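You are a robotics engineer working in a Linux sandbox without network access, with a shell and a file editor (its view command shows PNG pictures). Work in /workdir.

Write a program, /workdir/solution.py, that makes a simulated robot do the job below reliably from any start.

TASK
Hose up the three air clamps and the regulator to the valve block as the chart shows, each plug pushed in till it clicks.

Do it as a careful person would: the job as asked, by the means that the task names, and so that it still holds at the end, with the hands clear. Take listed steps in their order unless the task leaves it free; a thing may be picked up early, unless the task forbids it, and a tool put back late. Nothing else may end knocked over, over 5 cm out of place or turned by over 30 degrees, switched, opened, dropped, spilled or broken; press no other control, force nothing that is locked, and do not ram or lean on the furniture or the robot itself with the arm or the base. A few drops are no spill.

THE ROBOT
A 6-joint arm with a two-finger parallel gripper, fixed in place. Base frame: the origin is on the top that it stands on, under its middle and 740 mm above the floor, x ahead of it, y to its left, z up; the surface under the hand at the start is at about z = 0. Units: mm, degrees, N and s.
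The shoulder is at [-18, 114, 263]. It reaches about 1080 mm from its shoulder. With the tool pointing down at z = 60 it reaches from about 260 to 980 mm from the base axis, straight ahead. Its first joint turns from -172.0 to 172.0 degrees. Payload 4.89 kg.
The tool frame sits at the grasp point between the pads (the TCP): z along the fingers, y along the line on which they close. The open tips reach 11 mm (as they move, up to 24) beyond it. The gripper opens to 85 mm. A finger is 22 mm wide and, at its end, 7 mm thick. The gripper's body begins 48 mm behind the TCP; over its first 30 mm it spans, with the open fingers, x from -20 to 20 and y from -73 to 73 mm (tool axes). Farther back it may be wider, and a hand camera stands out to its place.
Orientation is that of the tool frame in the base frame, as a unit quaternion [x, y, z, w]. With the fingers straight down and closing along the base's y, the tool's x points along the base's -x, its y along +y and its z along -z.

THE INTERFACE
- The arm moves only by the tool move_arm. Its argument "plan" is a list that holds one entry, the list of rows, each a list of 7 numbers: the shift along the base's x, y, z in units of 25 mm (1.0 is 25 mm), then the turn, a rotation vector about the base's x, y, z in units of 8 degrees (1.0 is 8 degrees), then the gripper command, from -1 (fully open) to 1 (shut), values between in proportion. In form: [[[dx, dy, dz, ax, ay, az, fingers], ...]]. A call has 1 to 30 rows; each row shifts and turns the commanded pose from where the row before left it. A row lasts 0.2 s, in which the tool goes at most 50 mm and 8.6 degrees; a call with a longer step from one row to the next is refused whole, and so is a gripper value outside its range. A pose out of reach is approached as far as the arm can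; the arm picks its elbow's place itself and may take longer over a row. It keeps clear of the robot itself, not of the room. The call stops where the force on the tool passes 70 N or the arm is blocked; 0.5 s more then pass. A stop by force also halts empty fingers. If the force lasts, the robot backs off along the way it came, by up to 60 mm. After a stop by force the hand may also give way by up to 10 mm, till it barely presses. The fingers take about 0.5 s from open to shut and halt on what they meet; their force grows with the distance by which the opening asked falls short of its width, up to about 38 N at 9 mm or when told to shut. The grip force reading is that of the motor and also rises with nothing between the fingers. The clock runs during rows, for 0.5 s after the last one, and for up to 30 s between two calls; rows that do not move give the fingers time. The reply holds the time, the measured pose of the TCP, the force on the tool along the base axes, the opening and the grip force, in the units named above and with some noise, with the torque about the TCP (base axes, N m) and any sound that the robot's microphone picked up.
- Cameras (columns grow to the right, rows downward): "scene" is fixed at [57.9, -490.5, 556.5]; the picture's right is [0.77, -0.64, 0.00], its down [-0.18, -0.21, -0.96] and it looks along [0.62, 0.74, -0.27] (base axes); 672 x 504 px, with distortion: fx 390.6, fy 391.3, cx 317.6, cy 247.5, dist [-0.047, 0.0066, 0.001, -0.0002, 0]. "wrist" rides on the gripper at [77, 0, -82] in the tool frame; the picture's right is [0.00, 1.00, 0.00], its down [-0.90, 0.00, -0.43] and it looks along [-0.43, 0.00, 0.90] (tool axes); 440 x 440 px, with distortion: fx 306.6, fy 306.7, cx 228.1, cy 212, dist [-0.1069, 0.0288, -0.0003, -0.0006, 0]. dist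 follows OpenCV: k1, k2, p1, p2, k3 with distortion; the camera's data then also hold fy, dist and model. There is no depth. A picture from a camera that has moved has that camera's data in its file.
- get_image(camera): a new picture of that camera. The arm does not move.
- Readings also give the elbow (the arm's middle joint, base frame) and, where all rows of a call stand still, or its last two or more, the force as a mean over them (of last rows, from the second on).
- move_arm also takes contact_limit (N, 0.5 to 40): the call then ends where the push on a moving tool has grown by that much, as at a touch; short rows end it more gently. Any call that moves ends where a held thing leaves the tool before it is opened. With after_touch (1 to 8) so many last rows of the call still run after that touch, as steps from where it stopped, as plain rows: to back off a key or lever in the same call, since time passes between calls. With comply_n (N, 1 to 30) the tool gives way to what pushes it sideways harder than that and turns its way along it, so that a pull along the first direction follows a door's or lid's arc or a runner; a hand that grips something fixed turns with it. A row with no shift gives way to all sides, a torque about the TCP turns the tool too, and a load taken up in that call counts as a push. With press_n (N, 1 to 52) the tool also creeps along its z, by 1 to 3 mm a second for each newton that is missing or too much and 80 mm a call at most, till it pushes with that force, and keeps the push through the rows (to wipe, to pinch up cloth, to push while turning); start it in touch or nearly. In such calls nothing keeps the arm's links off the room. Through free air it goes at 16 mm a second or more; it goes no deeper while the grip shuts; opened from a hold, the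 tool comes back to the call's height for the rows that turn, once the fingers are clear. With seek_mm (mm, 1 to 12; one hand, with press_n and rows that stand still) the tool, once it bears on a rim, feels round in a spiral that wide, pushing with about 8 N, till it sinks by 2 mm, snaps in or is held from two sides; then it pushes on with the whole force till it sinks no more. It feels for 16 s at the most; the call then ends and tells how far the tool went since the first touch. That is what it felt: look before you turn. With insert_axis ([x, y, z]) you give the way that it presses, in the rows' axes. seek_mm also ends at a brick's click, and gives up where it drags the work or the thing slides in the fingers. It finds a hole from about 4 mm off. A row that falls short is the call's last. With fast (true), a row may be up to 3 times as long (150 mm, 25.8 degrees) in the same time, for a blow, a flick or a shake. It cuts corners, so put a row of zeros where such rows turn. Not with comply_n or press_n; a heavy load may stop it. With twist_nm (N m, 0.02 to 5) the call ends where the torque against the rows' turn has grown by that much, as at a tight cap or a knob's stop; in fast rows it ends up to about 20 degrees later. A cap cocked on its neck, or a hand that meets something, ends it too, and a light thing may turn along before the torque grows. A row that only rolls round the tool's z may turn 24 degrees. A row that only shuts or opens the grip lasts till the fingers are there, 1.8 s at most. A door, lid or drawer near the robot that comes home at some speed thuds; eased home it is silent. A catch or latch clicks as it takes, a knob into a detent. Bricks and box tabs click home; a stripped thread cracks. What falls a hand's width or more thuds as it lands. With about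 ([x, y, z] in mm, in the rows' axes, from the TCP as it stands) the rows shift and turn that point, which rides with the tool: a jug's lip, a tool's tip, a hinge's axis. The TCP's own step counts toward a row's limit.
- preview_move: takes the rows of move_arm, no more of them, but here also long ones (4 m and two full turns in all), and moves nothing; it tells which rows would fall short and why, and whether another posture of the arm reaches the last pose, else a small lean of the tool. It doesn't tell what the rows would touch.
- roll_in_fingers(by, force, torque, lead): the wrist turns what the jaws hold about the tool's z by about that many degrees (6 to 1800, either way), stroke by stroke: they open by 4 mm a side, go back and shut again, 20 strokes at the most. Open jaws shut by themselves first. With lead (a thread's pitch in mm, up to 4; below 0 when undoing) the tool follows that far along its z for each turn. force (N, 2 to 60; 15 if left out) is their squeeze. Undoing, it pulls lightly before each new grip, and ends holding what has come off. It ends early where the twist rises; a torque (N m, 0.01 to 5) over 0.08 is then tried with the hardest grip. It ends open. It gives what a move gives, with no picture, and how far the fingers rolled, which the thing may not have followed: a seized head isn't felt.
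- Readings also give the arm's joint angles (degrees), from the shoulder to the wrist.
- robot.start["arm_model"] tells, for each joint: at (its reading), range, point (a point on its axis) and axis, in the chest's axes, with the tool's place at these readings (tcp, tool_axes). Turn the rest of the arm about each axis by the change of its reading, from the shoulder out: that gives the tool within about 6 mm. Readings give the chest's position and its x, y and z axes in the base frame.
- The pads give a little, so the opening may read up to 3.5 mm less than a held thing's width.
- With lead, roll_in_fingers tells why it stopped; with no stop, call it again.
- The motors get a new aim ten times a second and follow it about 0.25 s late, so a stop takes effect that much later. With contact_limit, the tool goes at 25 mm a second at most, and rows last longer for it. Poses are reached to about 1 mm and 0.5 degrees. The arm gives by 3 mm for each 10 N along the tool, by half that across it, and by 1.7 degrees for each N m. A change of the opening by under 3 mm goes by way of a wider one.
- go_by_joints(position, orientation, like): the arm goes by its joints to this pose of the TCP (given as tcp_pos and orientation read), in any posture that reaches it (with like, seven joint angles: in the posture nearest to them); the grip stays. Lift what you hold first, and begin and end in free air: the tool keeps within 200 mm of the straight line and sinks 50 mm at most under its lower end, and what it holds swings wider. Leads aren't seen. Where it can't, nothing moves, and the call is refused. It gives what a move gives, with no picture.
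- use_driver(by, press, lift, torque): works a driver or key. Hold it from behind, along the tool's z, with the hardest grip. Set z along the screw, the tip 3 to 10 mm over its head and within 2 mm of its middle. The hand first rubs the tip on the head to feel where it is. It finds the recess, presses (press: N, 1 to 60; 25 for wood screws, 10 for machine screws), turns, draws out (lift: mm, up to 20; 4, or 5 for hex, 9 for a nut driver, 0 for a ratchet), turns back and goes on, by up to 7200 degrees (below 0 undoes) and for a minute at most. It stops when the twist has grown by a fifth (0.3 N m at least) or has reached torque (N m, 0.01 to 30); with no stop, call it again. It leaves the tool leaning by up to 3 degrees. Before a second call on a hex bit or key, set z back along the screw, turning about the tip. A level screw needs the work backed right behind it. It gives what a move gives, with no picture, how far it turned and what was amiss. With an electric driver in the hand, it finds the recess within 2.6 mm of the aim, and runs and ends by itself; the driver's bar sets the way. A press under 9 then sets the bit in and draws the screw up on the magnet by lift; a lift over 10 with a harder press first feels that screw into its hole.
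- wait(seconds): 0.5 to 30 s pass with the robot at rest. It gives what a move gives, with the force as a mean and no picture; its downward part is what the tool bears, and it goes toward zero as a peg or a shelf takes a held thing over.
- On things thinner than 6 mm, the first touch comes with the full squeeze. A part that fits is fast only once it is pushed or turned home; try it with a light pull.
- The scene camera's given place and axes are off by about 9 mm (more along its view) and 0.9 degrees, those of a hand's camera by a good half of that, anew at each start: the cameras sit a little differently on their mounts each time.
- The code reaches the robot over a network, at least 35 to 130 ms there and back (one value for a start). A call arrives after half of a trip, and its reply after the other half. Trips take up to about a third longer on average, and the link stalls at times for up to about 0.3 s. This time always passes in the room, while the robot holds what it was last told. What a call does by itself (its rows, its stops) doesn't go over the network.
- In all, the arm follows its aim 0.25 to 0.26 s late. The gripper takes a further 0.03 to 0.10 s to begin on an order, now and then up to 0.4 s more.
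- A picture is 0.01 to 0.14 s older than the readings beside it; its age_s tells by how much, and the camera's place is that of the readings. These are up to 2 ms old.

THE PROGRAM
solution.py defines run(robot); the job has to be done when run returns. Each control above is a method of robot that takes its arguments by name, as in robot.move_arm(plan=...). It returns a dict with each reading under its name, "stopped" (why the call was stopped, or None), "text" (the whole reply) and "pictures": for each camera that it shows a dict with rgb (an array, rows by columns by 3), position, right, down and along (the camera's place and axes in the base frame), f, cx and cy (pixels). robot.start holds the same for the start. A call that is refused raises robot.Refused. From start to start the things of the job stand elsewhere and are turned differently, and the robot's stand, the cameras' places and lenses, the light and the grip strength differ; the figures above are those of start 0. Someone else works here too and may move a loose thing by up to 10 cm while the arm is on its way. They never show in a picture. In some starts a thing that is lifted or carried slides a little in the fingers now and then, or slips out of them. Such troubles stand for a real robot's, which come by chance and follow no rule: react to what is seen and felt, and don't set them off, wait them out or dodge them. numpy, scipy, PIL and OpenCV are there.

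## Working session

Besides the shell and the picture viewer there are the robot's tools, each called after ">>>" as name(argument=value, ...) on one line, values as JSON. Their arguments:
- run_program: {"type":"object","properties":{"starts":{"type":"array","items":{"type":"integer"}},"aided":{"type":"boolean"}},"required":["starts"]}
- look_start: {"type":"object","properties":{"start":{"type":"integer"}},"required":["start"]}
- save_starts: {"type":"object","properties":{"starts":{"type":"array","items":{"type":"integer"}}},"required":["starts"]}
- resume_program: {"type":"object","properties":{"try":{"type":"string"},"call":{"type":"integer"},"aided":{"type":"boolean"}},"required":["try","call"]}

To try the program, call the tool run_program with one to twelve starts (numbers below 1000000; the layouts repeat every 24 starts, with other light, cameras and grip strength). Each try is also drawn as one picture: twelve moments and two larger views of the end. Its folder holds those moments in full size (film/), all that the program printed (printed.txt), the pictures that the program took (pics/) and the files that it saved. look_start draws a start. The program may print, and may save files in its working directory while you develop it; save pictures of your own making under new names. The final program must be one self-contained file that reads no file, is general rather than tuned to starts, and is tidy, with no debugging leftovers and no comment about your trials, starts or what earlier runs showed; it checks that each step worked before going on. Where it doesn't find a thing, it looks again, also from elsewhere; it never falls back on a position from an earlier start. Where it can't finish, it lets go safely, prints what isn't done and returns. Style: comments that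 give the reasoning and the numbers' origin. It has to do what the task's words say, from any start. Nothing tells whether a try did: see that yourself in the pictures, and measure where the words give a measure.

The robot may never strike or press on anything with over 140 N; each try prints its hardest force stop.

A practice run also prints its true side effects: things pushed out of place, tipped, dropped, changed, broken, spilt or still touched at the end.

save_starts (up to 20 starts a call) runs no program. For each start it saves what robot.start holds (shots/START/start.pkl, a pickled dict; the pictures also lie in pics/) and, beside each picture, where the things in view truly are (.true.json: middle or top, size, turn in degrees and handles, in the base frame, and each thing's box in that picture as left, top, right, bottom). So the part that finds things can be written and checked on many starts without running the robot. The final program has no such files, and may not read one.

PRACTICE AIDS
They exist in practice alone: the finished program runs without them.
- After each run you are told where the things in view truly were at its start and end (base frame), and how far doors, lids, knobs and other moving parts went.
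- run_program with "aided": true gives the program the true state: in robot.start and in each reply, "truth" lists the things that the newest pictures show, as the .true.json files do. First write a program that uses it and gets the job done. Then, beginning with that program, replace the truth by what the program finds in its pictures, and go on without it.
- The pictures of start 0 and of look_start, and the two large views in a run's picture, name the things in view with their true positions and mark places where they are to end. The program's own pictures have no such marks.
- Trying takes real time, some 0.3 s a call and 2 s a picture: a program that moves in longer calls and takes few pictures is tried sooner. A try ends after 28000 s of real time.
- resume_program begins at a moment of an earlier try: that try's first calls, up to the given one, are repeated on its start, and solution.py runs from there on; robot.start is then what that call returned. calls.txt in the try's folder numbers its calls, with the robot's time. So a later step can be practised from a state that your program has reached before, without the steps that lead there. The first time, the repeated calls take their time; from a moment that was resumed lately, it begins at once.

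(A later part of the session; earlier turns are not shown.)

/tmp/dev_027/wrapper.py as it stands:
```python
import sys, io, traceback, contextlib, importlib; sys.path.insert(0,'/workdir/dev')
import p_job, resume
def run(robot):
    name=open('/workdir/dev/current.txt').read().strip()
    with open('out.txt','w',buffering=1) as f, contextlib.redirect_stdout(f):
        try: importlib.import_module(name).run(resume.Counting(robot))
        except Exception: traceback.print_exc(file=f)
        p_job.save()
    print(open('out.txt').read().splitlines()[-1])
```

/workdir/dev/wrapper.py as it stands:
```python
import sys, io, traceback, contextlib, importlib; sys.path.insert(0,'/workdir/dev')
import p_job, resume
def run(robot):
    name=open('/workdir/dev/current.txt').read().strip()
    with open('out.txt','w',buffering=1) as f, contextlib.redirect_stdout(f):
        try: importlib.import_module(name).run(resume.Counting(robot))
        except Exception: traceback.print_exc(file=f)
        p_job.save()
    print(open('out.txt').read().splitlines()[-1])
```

```bash
cd /workdir/dev; cp /workdir/solution.py bak/solution_029.py; cp wrapper.py /workdir/solution.py; cat brief.py tops.py; python3 brief.py 028_start203 | cut -c1-260
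```

```text
import sys,re,glob
# compact view: drop the steps that went through at the first go
for run in sys.argv[1:]:
    run,_,rng=run.partition(':'); lo,hi=(map(int,rng.split('-')) if rng else (0,999))
    t=open(glob.glob(f'/workdir/runs/{run}*/out.txt')[0]).read()
    t=re.sub(r'STOP None True.*\n','',t)
    t=re.sub(r'  crossed.*\n','',t); t=re.sub(r' seen \[.*?\] -?\d+ s\S+ f\S+','',t) if 0 else t
    blocks=re.split(r'\n(?=#)',t); print('==',run); 
    for b in blocks[1:]:
        k=int(re.match(r'#(\d+)',b).group(1))
        if not lo<=k<=hi: continue
        ok=re.search(r'  ([A-Z0-9 ]+) r-?\d+ seen.*?\| \[[^\]]*\] True$',b) and b.count('|  ')+b.count('| [')==1 and '!' not in b and 'LOST' not in b and 'STOP' not in b
        if ok and not rng: print(b.split()[0],re.search(r'  ([A-Z0-9 ]+) r-?\d+ seen',b).group(1),re.search(r'pick (\S+)',b).group(1).split('|')[0]+')',end='; '); continue
        b=re.sub(r' c\d+ t\d+','',b); b=re.sub(r'seen \[.*?\] -?\d+ s\S+ f\S+ \| \[[^\]]*\] True','OK',b); b=re.sub(r' \| \[[^\]]*\]','|',b); b=re.sub(r'seen \[.*?\] -?\d+ s\S+ f\S+','',b)
        b=re.sub(r'\|[01]\.\d\d\)',lambda m:')' if float(m.group(0)[1:5])>0.85 else m.group(0),b); b=b.replace(' e[0. 0.]','').replace(' y0 r0','').replace(' y0 r0.0','').replace('survey ','s')
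        b=re.sub(r'STOP (.{0,70}).*',r'STOP \1',b)
        if 'no grasp' in b and 'pick' not in b:
            key=re.search(r'no grasp (\w)\((-?\d+)',b); key=(key.group(1),int(key.group(2))//12)
            if key==globals().get('last'): print('#%d same;'%k,end=' '); continue
            last=key
        print('\n'+re.sub(r'\s+',' ',b)[:330],end='; ')
    print()
from ev import *
# usage: RUN i,i,i RUN i,i ... : chosen events side by side
ims=[]; A=sys.argv[1:]
while A:
    run,idx=A[:2]; A=A[2:]; l=events(run)
    for i in map(int,idx.split(',')):
        e=l['ev'][i]; v=e[1][0] if isinstance(e[1],list) else e[1]
        im=np.clip(v.rgb*(100/np.median(v.rgb))**0.7,0,255).astype(np.uint8)
        im=cv2.resize(im[20:330,65:375],(340,340),interpolation=cv2.INTER_CUBIC) if e[0]=='top' else cv2.resize(im,(340,340),interpolation=cv2.INTER_AREA)
        cv2.putText(im,f'{run[9:]}:{i} {e[0]}',(5,333),0,0.5,(255,255,255),1); ims.append(im)
grid(ims,min(5,len(ims)),'/workdir/dev/m1.png')
== 028_start203

#0 s421 hose [y(444,-98,-46), y(426,-83,-28)]X0 2; 
#1 s320 hose [b(310,-108,31), b(344,-92,29)] 2; 
#2 s-187 hose [r(-271,-178,50), r(-248,-152,54)] 1 afresh [tube a-136 l10.0 o26 c7.1] -200 pick r(-271,-178,50) [tube a-136 l10.0 o26 c7.1] h1.4 f0 w5.8 move laid [-223. -240. 21.]; 
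#3 s-200 hose [r(-239,-108,5), r(-220,-110,15)] 1; 
#4 s-86 hose [b(-148,-113,-15), b(-175,-115,13)]X0 2; 
#5 s16 hose [y(-30,-110,4), y(16,-107,2)] 2; #6 1A b(102,-92,-20); 
#9 s146 mate (b(159,-72,-41), 20, 8) 92; #10 1B y(203,-83,-10); #13 ORANGE OPEN y(234,-85,-49); #16 ORANGE CLOSE b(159,-72,-41); 
#19 s320 hose [b(310,-107,29), b(344,-91,29)] 1 pick b(309,-108,27) [body a-6 l45 o30 e[ 2. -4.] x[ 18. -12.] c1.2] h0.5 f2 w17.1 3A r0 False home True; #22 WHITE CLOSE b(344,-66,-38); 
#25 s421 hose [y(457,-93,-66), y(468,-109,-62)] 1 afresh [tube a-136 l35 y2 r0.0 o26 e[ 3. -7.] x[0. 0.] c7.3] 420 pick y(457,-93,-66) [tube a-136 l35 y2 r0.0 o26 e[ 3. -7.] x[0. 0.] c7.3] h1.0 f2 w5.4 move laid [ 407. -243. 19.] stopped [ 405. -273. 49.] [-2.
#26 s353 hose [y(498,-245,-87)] 1; 
#27 s393 hose [y(498,-245,-86)] 1 pick y(496,-246,-88) [body a-6 l45 o30 c4.0] h0.9 f1 w16.8 move lay [ 418. -125.] -27 1.9; 
#29 s373 hose [y(422,-124,-33)] 1; 
#30 s320 hose [y(422,-124,-34)] 2 pick y(421,-125,-34) [body a-6 l45 o30 c4.0] h0.7 f1 w17.2 move lay [ 414. -116.] -18 0.2; 
#32 s427 hose [y(417,-112,-28)] 1; 
#33 s373 hose [y(417,-112,-28)] 1 afresh [tube a-136 l10 y-17 r0.0 o26 c6.4] 420 pick y(417,-112,-28) [tube a-136 l10 y-17 r0.0 o26 c6.4] h1.2 f1 w5.3 move laid [ 412. -240. 20.]; 
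#34 s353 hose [y(470,-232,-78)] 1; 
#35 s393 hose [y(470,-231,-76)] 1 pick y(468,-232,-79) [body a-6 l45 o30 c4.0] h0.9 f0 w17.0 move lay [ 422. -159.] -32 1.1; 
#37 s373 hose [y(432,-152,-42)] 1; 
#38 s257 hose [y(432,-152,-41)] 2 pick y(432,-153,-44) [body a-6 l45 o30 c4.0] h1.1 f1 w17.5 move lay [ 416. -136.] -21 0.3; 
#40 s480 hose [y(420,-133,-34)] 1; 
#41 s373 hose [y(420,-133,-34)] 1 afresh [tube a-135 l10 y-23 r0.0 o26 c6.4] 420 pick y(420,-133,-34) [tube a-135 l10 y-23 r0.0 o26 c6.4] h0.9 f0 w5.6 move laid [ 410. -239. 19.]; 
#42 s353 hose [y(466,-227,-76)] 1; 
#43 s393 hose [y(466,-228,-76)] 1 pick y(464,-228,-76) [body a-6 l45 o30 c4.0] h0.8 f0 w17.1 move lay [ 418. -156.] -32 1.0; 
#45 s373 hose [y(427,-154,-40)] 1; 
#46 s320 hose [y(427,-154,-39)] 2 pick y(426,-156,-39) [body a-6 l45 o30 c4.0] h0.9 f1 w17.5 move lay [ 419. -146.] -22 0.2; 
#48 s427 hose [y(427,-144,-37)] 1; #49 2B y(17,-108,1); #52 GREEN OPEN y(-20,-94,52); 
#55 s-86 hose [b(-148,-114,-14), b(-175,-115,13)]X0 1 pick b(-148,-114,-13) [body a4 l25 o24 c8.9] h1.2 f1 w17.5 move lay [-252. -162.] 16 3.7; #57 2A b(-170,-136,4); 
#60 s-2 mate (b(-168,-159,83), 14, 14) 80 wedge 5.7 f4 wedge 5.5 f4 pick b(-166,-159,85) [body! a-6 l45 o23 c8.8] h6.2 f1 w15.2 move lay [ -64. -111.] 54 2.1; 
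#62 s58 mate (b(-68,-111,57), 17, 17) 80 wedge 5.9 f7 wedge 5.9 f3 pick b(-66,-113,56) [body! a-6 l45 o23 e[ 3. -2.] c10.4] h6.3 f1 w14.9 move lay [ -68. -111.] 55 2.4; 
#64 s-62 mate (b(-68,-110,58), 15, 15) 80 wedge 5.8 f4 wedge 5.6 f3 pick b(-68,-110,57) [body! a-6 l45 o23 e[ 3. -2.] c10.5] h6.1 f1 w15.3 move lay [ -68. -110.] 55 2.4; 
#66 s-2 mate (b(-68,-107,57), 16, 16) 80 wedge 6.1 f4 wedge 5.9 f5 pick b(-67,-108,56) [body! a-6 l45 o23 e[ 3. -2.] c10.2] h6.3 f1 w14.9 move lay [ -68. -107.] 54 2.6; 
#68 s58 mate (b(-70,-106,57), 17, 17) 80 wedge 5.9 f5 wedge 5.7 f3 pick b(-68,-108,56) [body! a-6 l45 o23 e[ 3. -2.] c10.4] h6.1 f1 w15.4 move lay [ -70. -114.] 56 2.7; 
#70 s-62 mate (b(-70,-112,58), 14, 14) 80 wedge 6.0 f5 wedge 5.7 f6 pick b(-70,-112,56) [body! a-6 l45 o23 e[ 3. -2.] c10.2] h6.4 f1 w15.1 move lay [ -70. -112.] 55 2.5; 
#72 s-2 mate (b(-71,-108,57), 15, 15) 80 wedge 5.8 f4 wedge 5.6 f4 pick b(-69,-109,56) [body! a-6 l45 o23 e[ 3. -2.] c10.3] h6.0 f1 w15.3 move lay [ -71. -116.] 56 2.6; 
#74 s58 mate (b(-72,-111,57), 15, 15) 80 wedge 5.9 f4 wedge 5.7 f4 pick b(-70,-112,56) [body! a-6 l45 o23 e[ 3. -2.] c9.8] h6.2 f1 w15.3 move lay [ -72. -111.] 55 2.7; 
#76 s-62 mate (b(-72,-108,56), 14, 14) 80 wedge 5.9 f4 wedge 5.7 f5 pick b(-71,-108,56) [body! a-6 l45 o23 e[ 3. -2.] c10.2] h6.4 f1 w15.6 move lay [ -72. -116.] 56 2.7; 
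#78 s-187 hose [r(-192,-122,68), r(-177,-90,70)] 1 afresh [tube a-166 l10 y-3 r0.0 o26 c5.1] -190 pick r(-192,-122,68) [tube a-166 l10 y-3 r0.0 o26 c5.1] h1.0 f1 w5.8 move laid [-212. -269. 20.]; #79 P r(-162,-106,0); #82 REGULATOR OUT r(-225,-111,47); 
#85 s360; 
#86 s150; 
#87 s-80; 
#88 s421 hose [y(427,-144,-37)] 1; 
#89 s361 hose [y(427,-144,-37)] 1; 
#90 s480 hose [y(427,-144,-37)] 1 pick y(426,-145,-36) [body a-6 l45 o30 c4.0] h0.5 f2 w17.2 move lay [ 419. -136.] -20 0.2; 
#92 s421 hose [y(425,-132,-35)] 1; 
#93 s261 hose [y(424,-132,-34)] 1 pick y(424,-133,-35) [body a-6 l45 o30 c4.0] h0.7 f1 w17.1 move lay [ 416. -124.] -19 0.2; 
#95 s480 hose [y(419,-124,-31)] 1; 
#96 s421 hose [y(419,-124,-31)] 1 afresh [tube a-135 l10 y-19 r0.0 o26 c6.6] 420 pick y(419,-124,-31) [tube a-135 l10 y-19 r0.0 o26 c6.6] h1.2 f0 w5.4 move laid [ 410. -240. 20.]; 
#97 s361 hose [y(469,-229,-76)] 1; 
#98 s480 hose [y(469,-230,-76)] 1 pick y(467,-230,-76) [body a-6 l45 o30 c4.0] h1.0 f1 w17.2 move lay [ 421. -158.] -32 1.0; 
#100 s421 hose [y(433,-151,-40)] 1; 
#101 s71 hose None 0; 
#102 s480 hose [y(433,-151,-41)] 1; 
#103 s421 hose [y(433,-151,-41)] 1 afresh [tube a-136 l10 y-8 r0.0 o26 c6.7] 420 pick y(433,-151,-41) [tube a-136 l10 y-8 r0.0 o26 c6.7] h1.0 f1 w5.2 move laid [ 412. -240. 21.]; 
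#104 s361 hose [y(487,-214,-72)] 1; 
#105 s480 hose [y(487,-214,-72)] 1 pick y(484,-214,-72) [body a-6 l45 o30 c4.0] h0.8 f1 w17.1 move lay [ 415. -126.] -24 1.3; 
#107 s421 hose [y(419,-122,-32)] 1; 
#108 s261 hose [y(419,-122,-32)] 1 pick y(418,-123,-31) [body a-6 l45 o30 c4.0] h1.3 f1 w17.3 move lay [ 419. -114.] -18 0.2; 
#110 s480 hose [y(420,-114,-28)] 1; #111 GREEN CLOSE b(-88,-155,73); 
#114 s360; 
#115 s150; 
#116 s-80; 
#117 s421 hose [y(420,-114,-28)] 1; 
#118 s361 hose [y(420,-114,-28)] 1; 
#119 s480 hose [y(420,-114,-28)] 1 pick y(419,-115,-27) [body a-6 l45 o30 c4.0] h1.0 f0 w17.1 move lay [ 420. -106.] -17 0.2; 
#121 s421 hose [y(419,-107,-28)] 1; 
#122 s261 hose [y(419,-107,-28)] 1 pick y(418,-108,-28) [body a-6 l45 o30 c4.0] h1.1 f2 w17.2 move lay [419. -99.] -17 0.2; 
#124 s480 hose [y(415,-106,-28)] 1; 
#125 s421 hose [y(415,-106,-28)] 1 afresh [tube a-136 l10 y-7 r0.0 o26 c6.4] 420 pick y(415,-106,-28) [tube a-136 l10 y-7 r0.0 o26 c6.4] h1.2 f1 w5.4 move laid [ 416. -241. 20.]; 
#126 s361 hose [y(489,-211,-71)] 1; 
#127 s480 hose [y(489,-211,-72)] 1 pick y(486,-211,-71) [body a-6 l45 o30 c4.0] h0.9 f0 w17.1 move lay [ 417. -123.] -24 1.3; 
#129 s421 hose [y(419,-119,-31)] 1; 
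#130 s71 hose None 0; 
#131 s480 hose [y(419,-120,-29)] 1; 
#132 s421 hose [y(419,-119,-30)] 1 afresh [tube a-136 l10 y-5 r0.0 o26 c6.4] 420 pick y(419,-119,-30) [tube a-136 l10 y-5 r0.0 o26 c6.4] h1.1 f0 w5.2 move laid [ 414. -240. 20.]; 
#133 s361 hose [y(481,-206,-68)] 1; 
#134 s480 hose [y(481,-206,-68)] 1 pick y(479,-206,-68) [body a-6 l45 o30 c4.0] h1.0 f1 w16.8 move lay [ 417. -142.] -26 1.1; 
#136 s421 hose [y(423,-139,-35)] 1; 
#137 s261 hose [y(423,-138,-36)] 1 pick y(423,-140,-34) [body a-6 l45 o30 c4.0] h0.4 f0 w17.1 move lay [ 415. -130.] -20 0.2; 
#139 s480 hose [y(417,-130,-29)] 1; 
#140 s360; 
#141 s150; 
#142 s-80 Not done: 3B to WHITE OPEN RESULT 12 2716.1 [] ; 
```

```bash
cd /workdir/dev; python3 tops.py 028_start203 25,26,29,34,48,60,62,64,76,142
```

```text
(no output)
```

View /workdir/dev/m1.png

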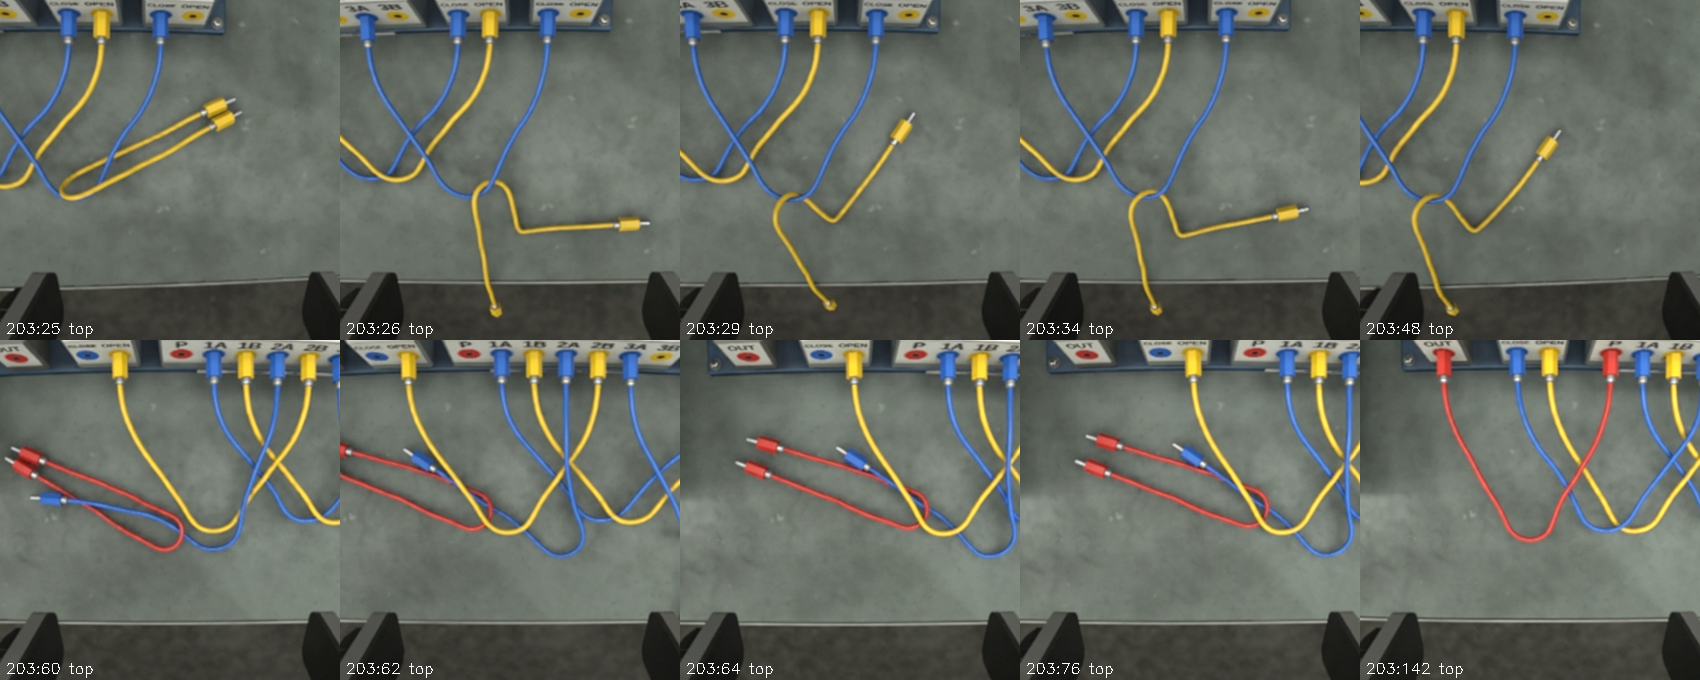

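```bash
cd /workdir/dev; python3 tops.py 028_start203 0,1,16,19,22,4,49,52,55,57; python3 brief.py 028_start209 | cut -c1-300
```

```text
== 028_start209

#0 s421 hose [y(460,-108,-64), y(438,-82,-38)]X1 2 afresh [tube a-165 l10 y-3 r0.0 o26 z1 e[2. 9.] x[0. 0.] c7.1] 420 pick y(438,-82,-38) [tube a-165 l10 y-3 r0.0 o26 z1 e[2. 9.] x[0. 0.] c7.1] h1.6 f1 w4.8 move laid [ 437. -267. 21.]; 
#1 s351 hose [y(451,-106,-14), y(426,-105,4)]X1 3; 
#2 s320 hose [b(359,-191,46), b(376,-174,50)] 2; 
#3 s-187 hose [r(-257,-72,2), r(-210,-70,2)] 1; 
#4 s-86 hose [b(-117,-151,8), b(-70,-145,8)] 2; 
#5 s16 hose [y(-2,-96,-7), y(44,-101,-7)] 3; 
#6 s117 hose [b(110,-59,0), b(158,-59,0)] 4 pick b(110,-60,0) [body a-6 l45 o30 c0.0] h0.4 f1 w17.4 stopped [110. -67. 21.] [ 0. -0. 0.]; #8 1A b(108,-60,0); 
#11 s146 mate (b(152,-51,-32), 61, 6) 135; 
#12 s218 hose [y(290,-160,38), y(274,-177,58)]X1 3 wedge 7.6 f5 wedge 7.1 f6 pick y(274,-177,58) [body! a-6 l45 o23 c8.0] h7.3 f1 w16.1 move lay [ 330. -129.] 19 0.9 hooked [ 346. -180. 183.] [-0. -0. 0.]; 
#15 s335 hose [y(334,-132,18), y(315,-140,44)]X1 4 options [body a4 l10 y20 r0 o39 c11.1] [tube a-46 l10 y-0 r0.0 o26 c12.0] pick y(315,-140,44) [body a4 l10 y20 r0 o39 c11.1] h1.1 f1 w15.0 move lay [ 379. -108.] 9 0.8; #17 ORANGE OPEN y(380,-110,28); #20 ORANGE CLOSE b(152,-52,-29); 
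#23 s211 mate (y(256,-43,22), 18, 7) 91 pick y(257,-44,23) [body a-6 l45 o30 slant e[ 3. -16.] c2.3] h1.1 f4 w14.7 1B r0 False| True; 
#27 s320 hose [b(306,-113,0|0.77), b(322,-109,12)] 1 options [body! a-6 l45 o23 e[ 4. -4.] x[ 12. -12.] c13.3] [tube a-96 l35 y9 r0.0 o26 e[ 1. -4.] x[0. 0.] c13.1] afresh [tube a-167 l35 y6 r0.0 o26 e[ 0. -4.] x[0. 0.] c5.3] 340 pick b(306,-113,0|0.77) [tube a-167 l35 y6 r0.0 o26 e[ 0. -4.] x[0. 0.
#29 s308 hose [b(296,-104,10|0.76), b(316,-104,18)] 1 options [body! a-6 l45 o23 x[12. -8.] c16.0] [tube a-85 l35 y-2 r0.0 o26 z11 e[12. 3.] x[0. 0.] c16.0] afresh [tube a-167 l10 y-9 r0.0 o26 c4.3] 340 pick b(296,-104,10|0.76) [tube a-167 l10 y-9 r0.0 o26 c4.3] h1.1 f0 w5.2 move laid [ 324. -271. 2
#31 s343 hose [b(300,-106,8|0.75), b(315,-104,17)] 1 options [body! a-6 l45 o23 e[ 1. -4.] x[13. -8.] c18.5] [tube a-85 l35 y-4 r0.0 o26 z12 e[-12. -3.] x[0. 0.] c16.1] afresh [tube a-167 l35 y-6 r0.0 o26 c4.3] 340 pick b(300,-106,8|0.75) [tube a-167 l35 y-6 r0.0 o26 c4.3] h1.0 f0 w5.2 move laid [ 3
#33 s324 hose [b(303,-106,11|0.76), b(320,-102,22)] 1 options [body! a-12 l45 o23 x[12. -8.] c15.5] [tube a-85 l35 y-3 r0.0 o26 z2 c13.3] afresh [tube a-167 l10 y-4 r0.0 o26 c4.2] 340 pick b(303,-106,11|0.76) [tube a-167 l10 y-4 r0.0 o26 c4.2] h1.0 f1 w5.1 move laid [ 317. -272. 20.]; 
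#35 s282 hose [b(304,-105,10|0.78), b(320,-102,16)] 1 options [body! a-12 l45 o23 x[ 8. -8.] c16.3] [tube a-85 l35.0 o26 z2 c13.3] afresh [tube a-167 l10 y-6 r0.0 o26 c4.2] 340 pick b(304,-105,10|0.78) [tube a-167 l10 y-6 r0.0 o26 c4.2] h1.1 f1 w5.1 move laid [ 318. -272. 20.]; 
#37 s384 hose [b(304,-106,8|0.77), b(320,-102,18)] 1 options [body! a-12 l45 o23 x[ 8. -8.] c15.8] [tube a-86 l35 y-3 r0.0 o26 z1 c13.2] afresh [tube a-168 l10 y-3 r0.0 o26 c4.1] 340 pick b(304,-106,8|0.77) [tube a-168 l10 y-3 r0.0 o26 c4.1] h1.0 f1 w5.4 move laid [ 316. -272. 20.]; 
#39 s332 hose [b(303,-105,5|0.75), b(321,-102,17)] 1 afresh [tube a-167 l10.0 o26 c4.3] 340 pick b(303,-105,5|0.75) [tube a-167 l10.0 o26 c4.3] h0.9 f1 w5.2 move laid [ 317. -272. 20.]; 
#40 s310 hose [b(304,-104,5|0.75), b(320,-100,17)] 1 options [body! a-6 l45 o23 e[ 0. -4.] x[ 4. -20.] c13.3] [tube a-107 l10.0 o26 c12.0] afresh [tube a-168 l10 y-2 r0.0 o26 c4.2] 340 pick b(304,-104,5|0.75) [tube a-168 l10 y-2 r0.0 o26 c4.2] h1.2 f1 w5.3 move laid [ 315. -272. 20.]; 
#42 s350 hose [b(304,-106,5|0.77), b(320,-103,19)] 1 options [body! a-6 l45 o23 e[ 4. -3.] x[ 4. -19.] c13.5] [tube a-107 l10.0 o26 c12.4] afresh [tube a-167 l10 y-2 r0.0 o26 c4.4] 340 pick b(304,-106,5|0.77) [tube a-167 l10 y-2 r0.0 o26 c4.4] h1.0 f1 w5.3 move laid [ 316. -272. 20.]; 
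#44 s330 hose [b(304,-106,5|0.75), b(320,-102,20)] 1 options [body! a-6 l45 o23 e[ 4. -3.] x[20. -3.] c13.6] [tube a-107 l10.0 o26 c12.3] afresh [tube a-167 l10.0 o26 c4.3] 340 pick b(304,-106,5|0.75) [tube a-167 l10.0 o26 c4.3] h1.0 f1 w4.9 move laid [ 317. -273. 20.]; 
#46 s214 hose [b(304,-106,4|0.76), b(320,-102,20)] 2 options [body! a-6 l45 o23 e[ 0. -4.] x[ 4. -20.] c13.7] [tube a-107 l10 y2 r0.0 o26 c12.3] afresh [tube a-168 l10 y-2 r0.0 o26 c4.2] 340 pick b(304,-106,4|0.76) [tube a-168 l10 y-2 r0.0 o26 c4.2] h0.9 f1 w5.3 move laid [ 317. -273. 19.]; 
#48 s447 hose [b(304,-107,8|0.78), b(320,-104,19)] 1 options [body! a-6 l45 o23 e[ 0. -4.] x[ 12. -16.] c14.4] [tube a-97 l35.0 o26 c11.9] afresh [tube a-167 l10 y-5 r0.0 o26 c4.3] 340 pick b(304,-107,8|0.78) [tube a-167 l10 y-5 r0.0 o26 c4.3] h1.0 f1 w5.2 move laid [ 316. -272. 20.]; 
#50 s331 hose [b(305,-106,5|0.76), b(321,-102,20)] 1 afresh [tube a-167 l10 y-5 r0.0 o26 c4.3] 340 pick b(305,-106,5|0.76) [tube a-167 l10 y-5 r0.0 o26 c4.3] h1.0 f1 w5.3 move laid [ 316. -271. 20.]; 
#51 s311 hose [b(322,-102,17)] 1; 
#52 s351 hose [b(304,-104,5|0.78), b(321,-102,17)] 1 options [body! a-6 l45 o23 z7 e[ 4. -4.] x[ 12. -16.] c14.2] [tube a-107 l10.0 o26 c12.2] afresh [tube a-168 l10 y-3 r0.0 o26 c4.2] 340 pick b(304,-104,5|0.78) [tube a-168 l10 y-3 r0.0 o26 c4.2] h1.0 f0 w5.0 move laid [ 316. -272. 20.]; 
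#54 s330 hose [b(306,-105,3|0.76), b(322,-102,18)] 1 options [body! a-6 l45 o23 e[ 4. -3.] x[20. -3.] c13.7] [tube a-107 l10 y4 r0.0 o26 c12.2] afresh [tube a-167 l10 y1 r0.0 o26 c4.3] 340 pick b(306,-105,3|0.76) [tube a-167 l10 y1 r0.0 o26 c4.3] h0.9 f1 w5.4 move laid [ 317. -272. 20.]; 
#56 s278 hose [b(321,-102,17)] 1 options [body! a-12 l45 o23 x[8. 0.] c16.2] [tube a-95 l10 y-5 r0.0 o26 z1 c13.4] afresh [tube a-165 l10 y-3 r0.0 o26 c5.3] 360 pick b(321,-102,17) [tube a-165 l10 y-3 r0.0 o26 c5.3] h0.9 f1 w4.8 move laid [ 354. -270. 20.]; #58 3A b(307,-106,0); 
#61 s290 mate (b(357,-24,-29), 13, 13) 80 options None [tube a-89 l35 y5 r0.0 o26 z18 e[11. -5.] x[0. 0.] c16.9] pick b(357,-24,-29) [tube a-89 l35 y5 r0.0 o26 z18 e[11. -5.] x[0. 0.] c16.9] h17.4 f1 w5.4 move lay [ 349. -104.] -52 3.8; 
#63 s230 mate (b(392,-74,-47), 33, 13) 100 pick b(390,-76,-49) [body a8 l45 o30 c5.4] h0.7 f1 w17.1 move lay [ 384. -170.] -72 3.1; 
#65 s350 mate (b(418,-135,-70), 15, 15) 80 pick b(417,-136,-68) [body a-6 l45 o30 c0.0] h1.3 f1 w17.2 WHITE CLOSE r0 False| True; 
#69 s421 hose [y(366,-72,-90|0.85), y(379,-130,-88)] 1 afresh None 420 level h10.0 w17.3 pick y(366,-73,-82,z14) [body a-5 l45 y20 r0 o39 z7 e[-5. 2.] x[-25. 10.] c4.1] h7.4 f8 w17.0 move lay [406. -80.] -49 0.6; 
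#71 s253 hose [y(420,-147,-85), y(412,-165,-82)] 3 afresh [tube a-175 l10 y-5 r0.0 o26 z5 c6.9] 420 pick y(412,-165,-82) [tube a-175 l10 y-5 r0.0 o26 z5 c6.9] h3.5 f1 w4.6 move stopped [ 266. -236. 26.] [-2. 3. 0.] laid [ 259. -230. 25.]; 
#72 s336 hose [y(385,-152,-98|0.84), y(397,-119,-76)]X0 2 afresh None 420 level h5.7 w15.4 pick y(383,-152,-98,z14) [body a-6 l45 o27 z7 c1.0] h0.7 f1 w15.4 carry stopped row 30: the force on the tool changed by as much [302. -97. 68.] lay [417. -64.] -42 1.7; 
#75 s291 hose [y(403,-111,-94), y(389,-36,-46)]X1 2 pick y(387,-38,-49) [body a-8 l35 y20 r0 o39 z7 e[16. -4.] c9.9] h27.1 f7 w0.0 MISS move stopped [393. -50. 30.] [ 5. -1. 1.]; 
#78 s252 hose [y(404,-110,-92), y(388,-38,-44)]X0 2 pick y(403,-112,-90) [body a8 l45 o30 z7 e[-4. -0.] x[-4. -4.] c6.6] h6.4 f1 w17.0 move lay [412. -70.] -41 17.6; 
#80 s359 hose [y(411,-95,-80), y(391,-43,-40)]X1 2 pick y(390,-45,-44) [body a1 l45 y10 r0 o35 z7 slant e[ -1. -23.] x[ 3. -19.] c10.0] h7.1 f5 w33.1 MISS move; 
#83 s311 hose [y(409,-97,-80), y(387,-38,-37)]X1 2 afresh [tube a-195 l35 y-42 r0.0 o26 z19 e[ 6. -7.] x[0. 0.] c12.1] 420 pick y(387,-38,-37) [tube a-195 l35 y-42 r0.0 o26 z19 e[ 6. -7.] x[0. 0.] c12.1] h16.8 f1 w4.7 move laid [ 376. -288. 38.]; 
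#84 s289 hose [y(209,-114,17,z19), y(298,-98,-4|0.85)] 2 options [body a-6 l45 o30 z7 e[ 0. -4.] x[ 16. -12.] c15.2] [tube a-46 l10.0 o26 z12 e[12. 3.] x[0. 0.] c24.8] afresh [tube a-164 l10 y-6 r0.0 o26 c5.3] 420 pick y(209,-114,17,z19) [tube a-164 l10 y-6 r0.0 o26 c5.3] h1.1 f1 w5.3 move laid [ 39
#86 s287 hose [y(299,-120,40,z19), y(356,-102,28)] 2 pick y(357,-102,27) [body a-6 l45 o30 e[ 14. -20.] x[ 26. -32.] c6.2] h0.8 f1 w17.8 move lay [ 412. -126.] 3 1.7 stopped [ 414. -187. 58.] [-0. -0. 0.] stopped [ 411. -195. 58.] [-1. 0. -1.] stopped [ 406. -207. 61.] [-0. 0. -0.] hooked [ 404. -21
#89 s375 hose [y(315,-113,16,z19), y(415,-126,-11)] 1 level h3.4 w17.1 pick y(319,-112,8,z14) [body a-6 l45 o30 z7 c0.0] h0.1 f0 w16.0 3B r0 False home True; #92 WHITE OPEN y(374,-117,-52); #95 2B y(45,-102,-8); #98 GREEN OPEN y(7,-82,44); #101 2A b(-70,-145,8); #104 GREEN CLOSE b(-70,-129,65); #107
#113 s360; 
#114 s150; 
#115 s-80 All 7 hoses are connected as the chart shows, and every plug has clicked. RESULT 14 2567.0 [] ; 
```

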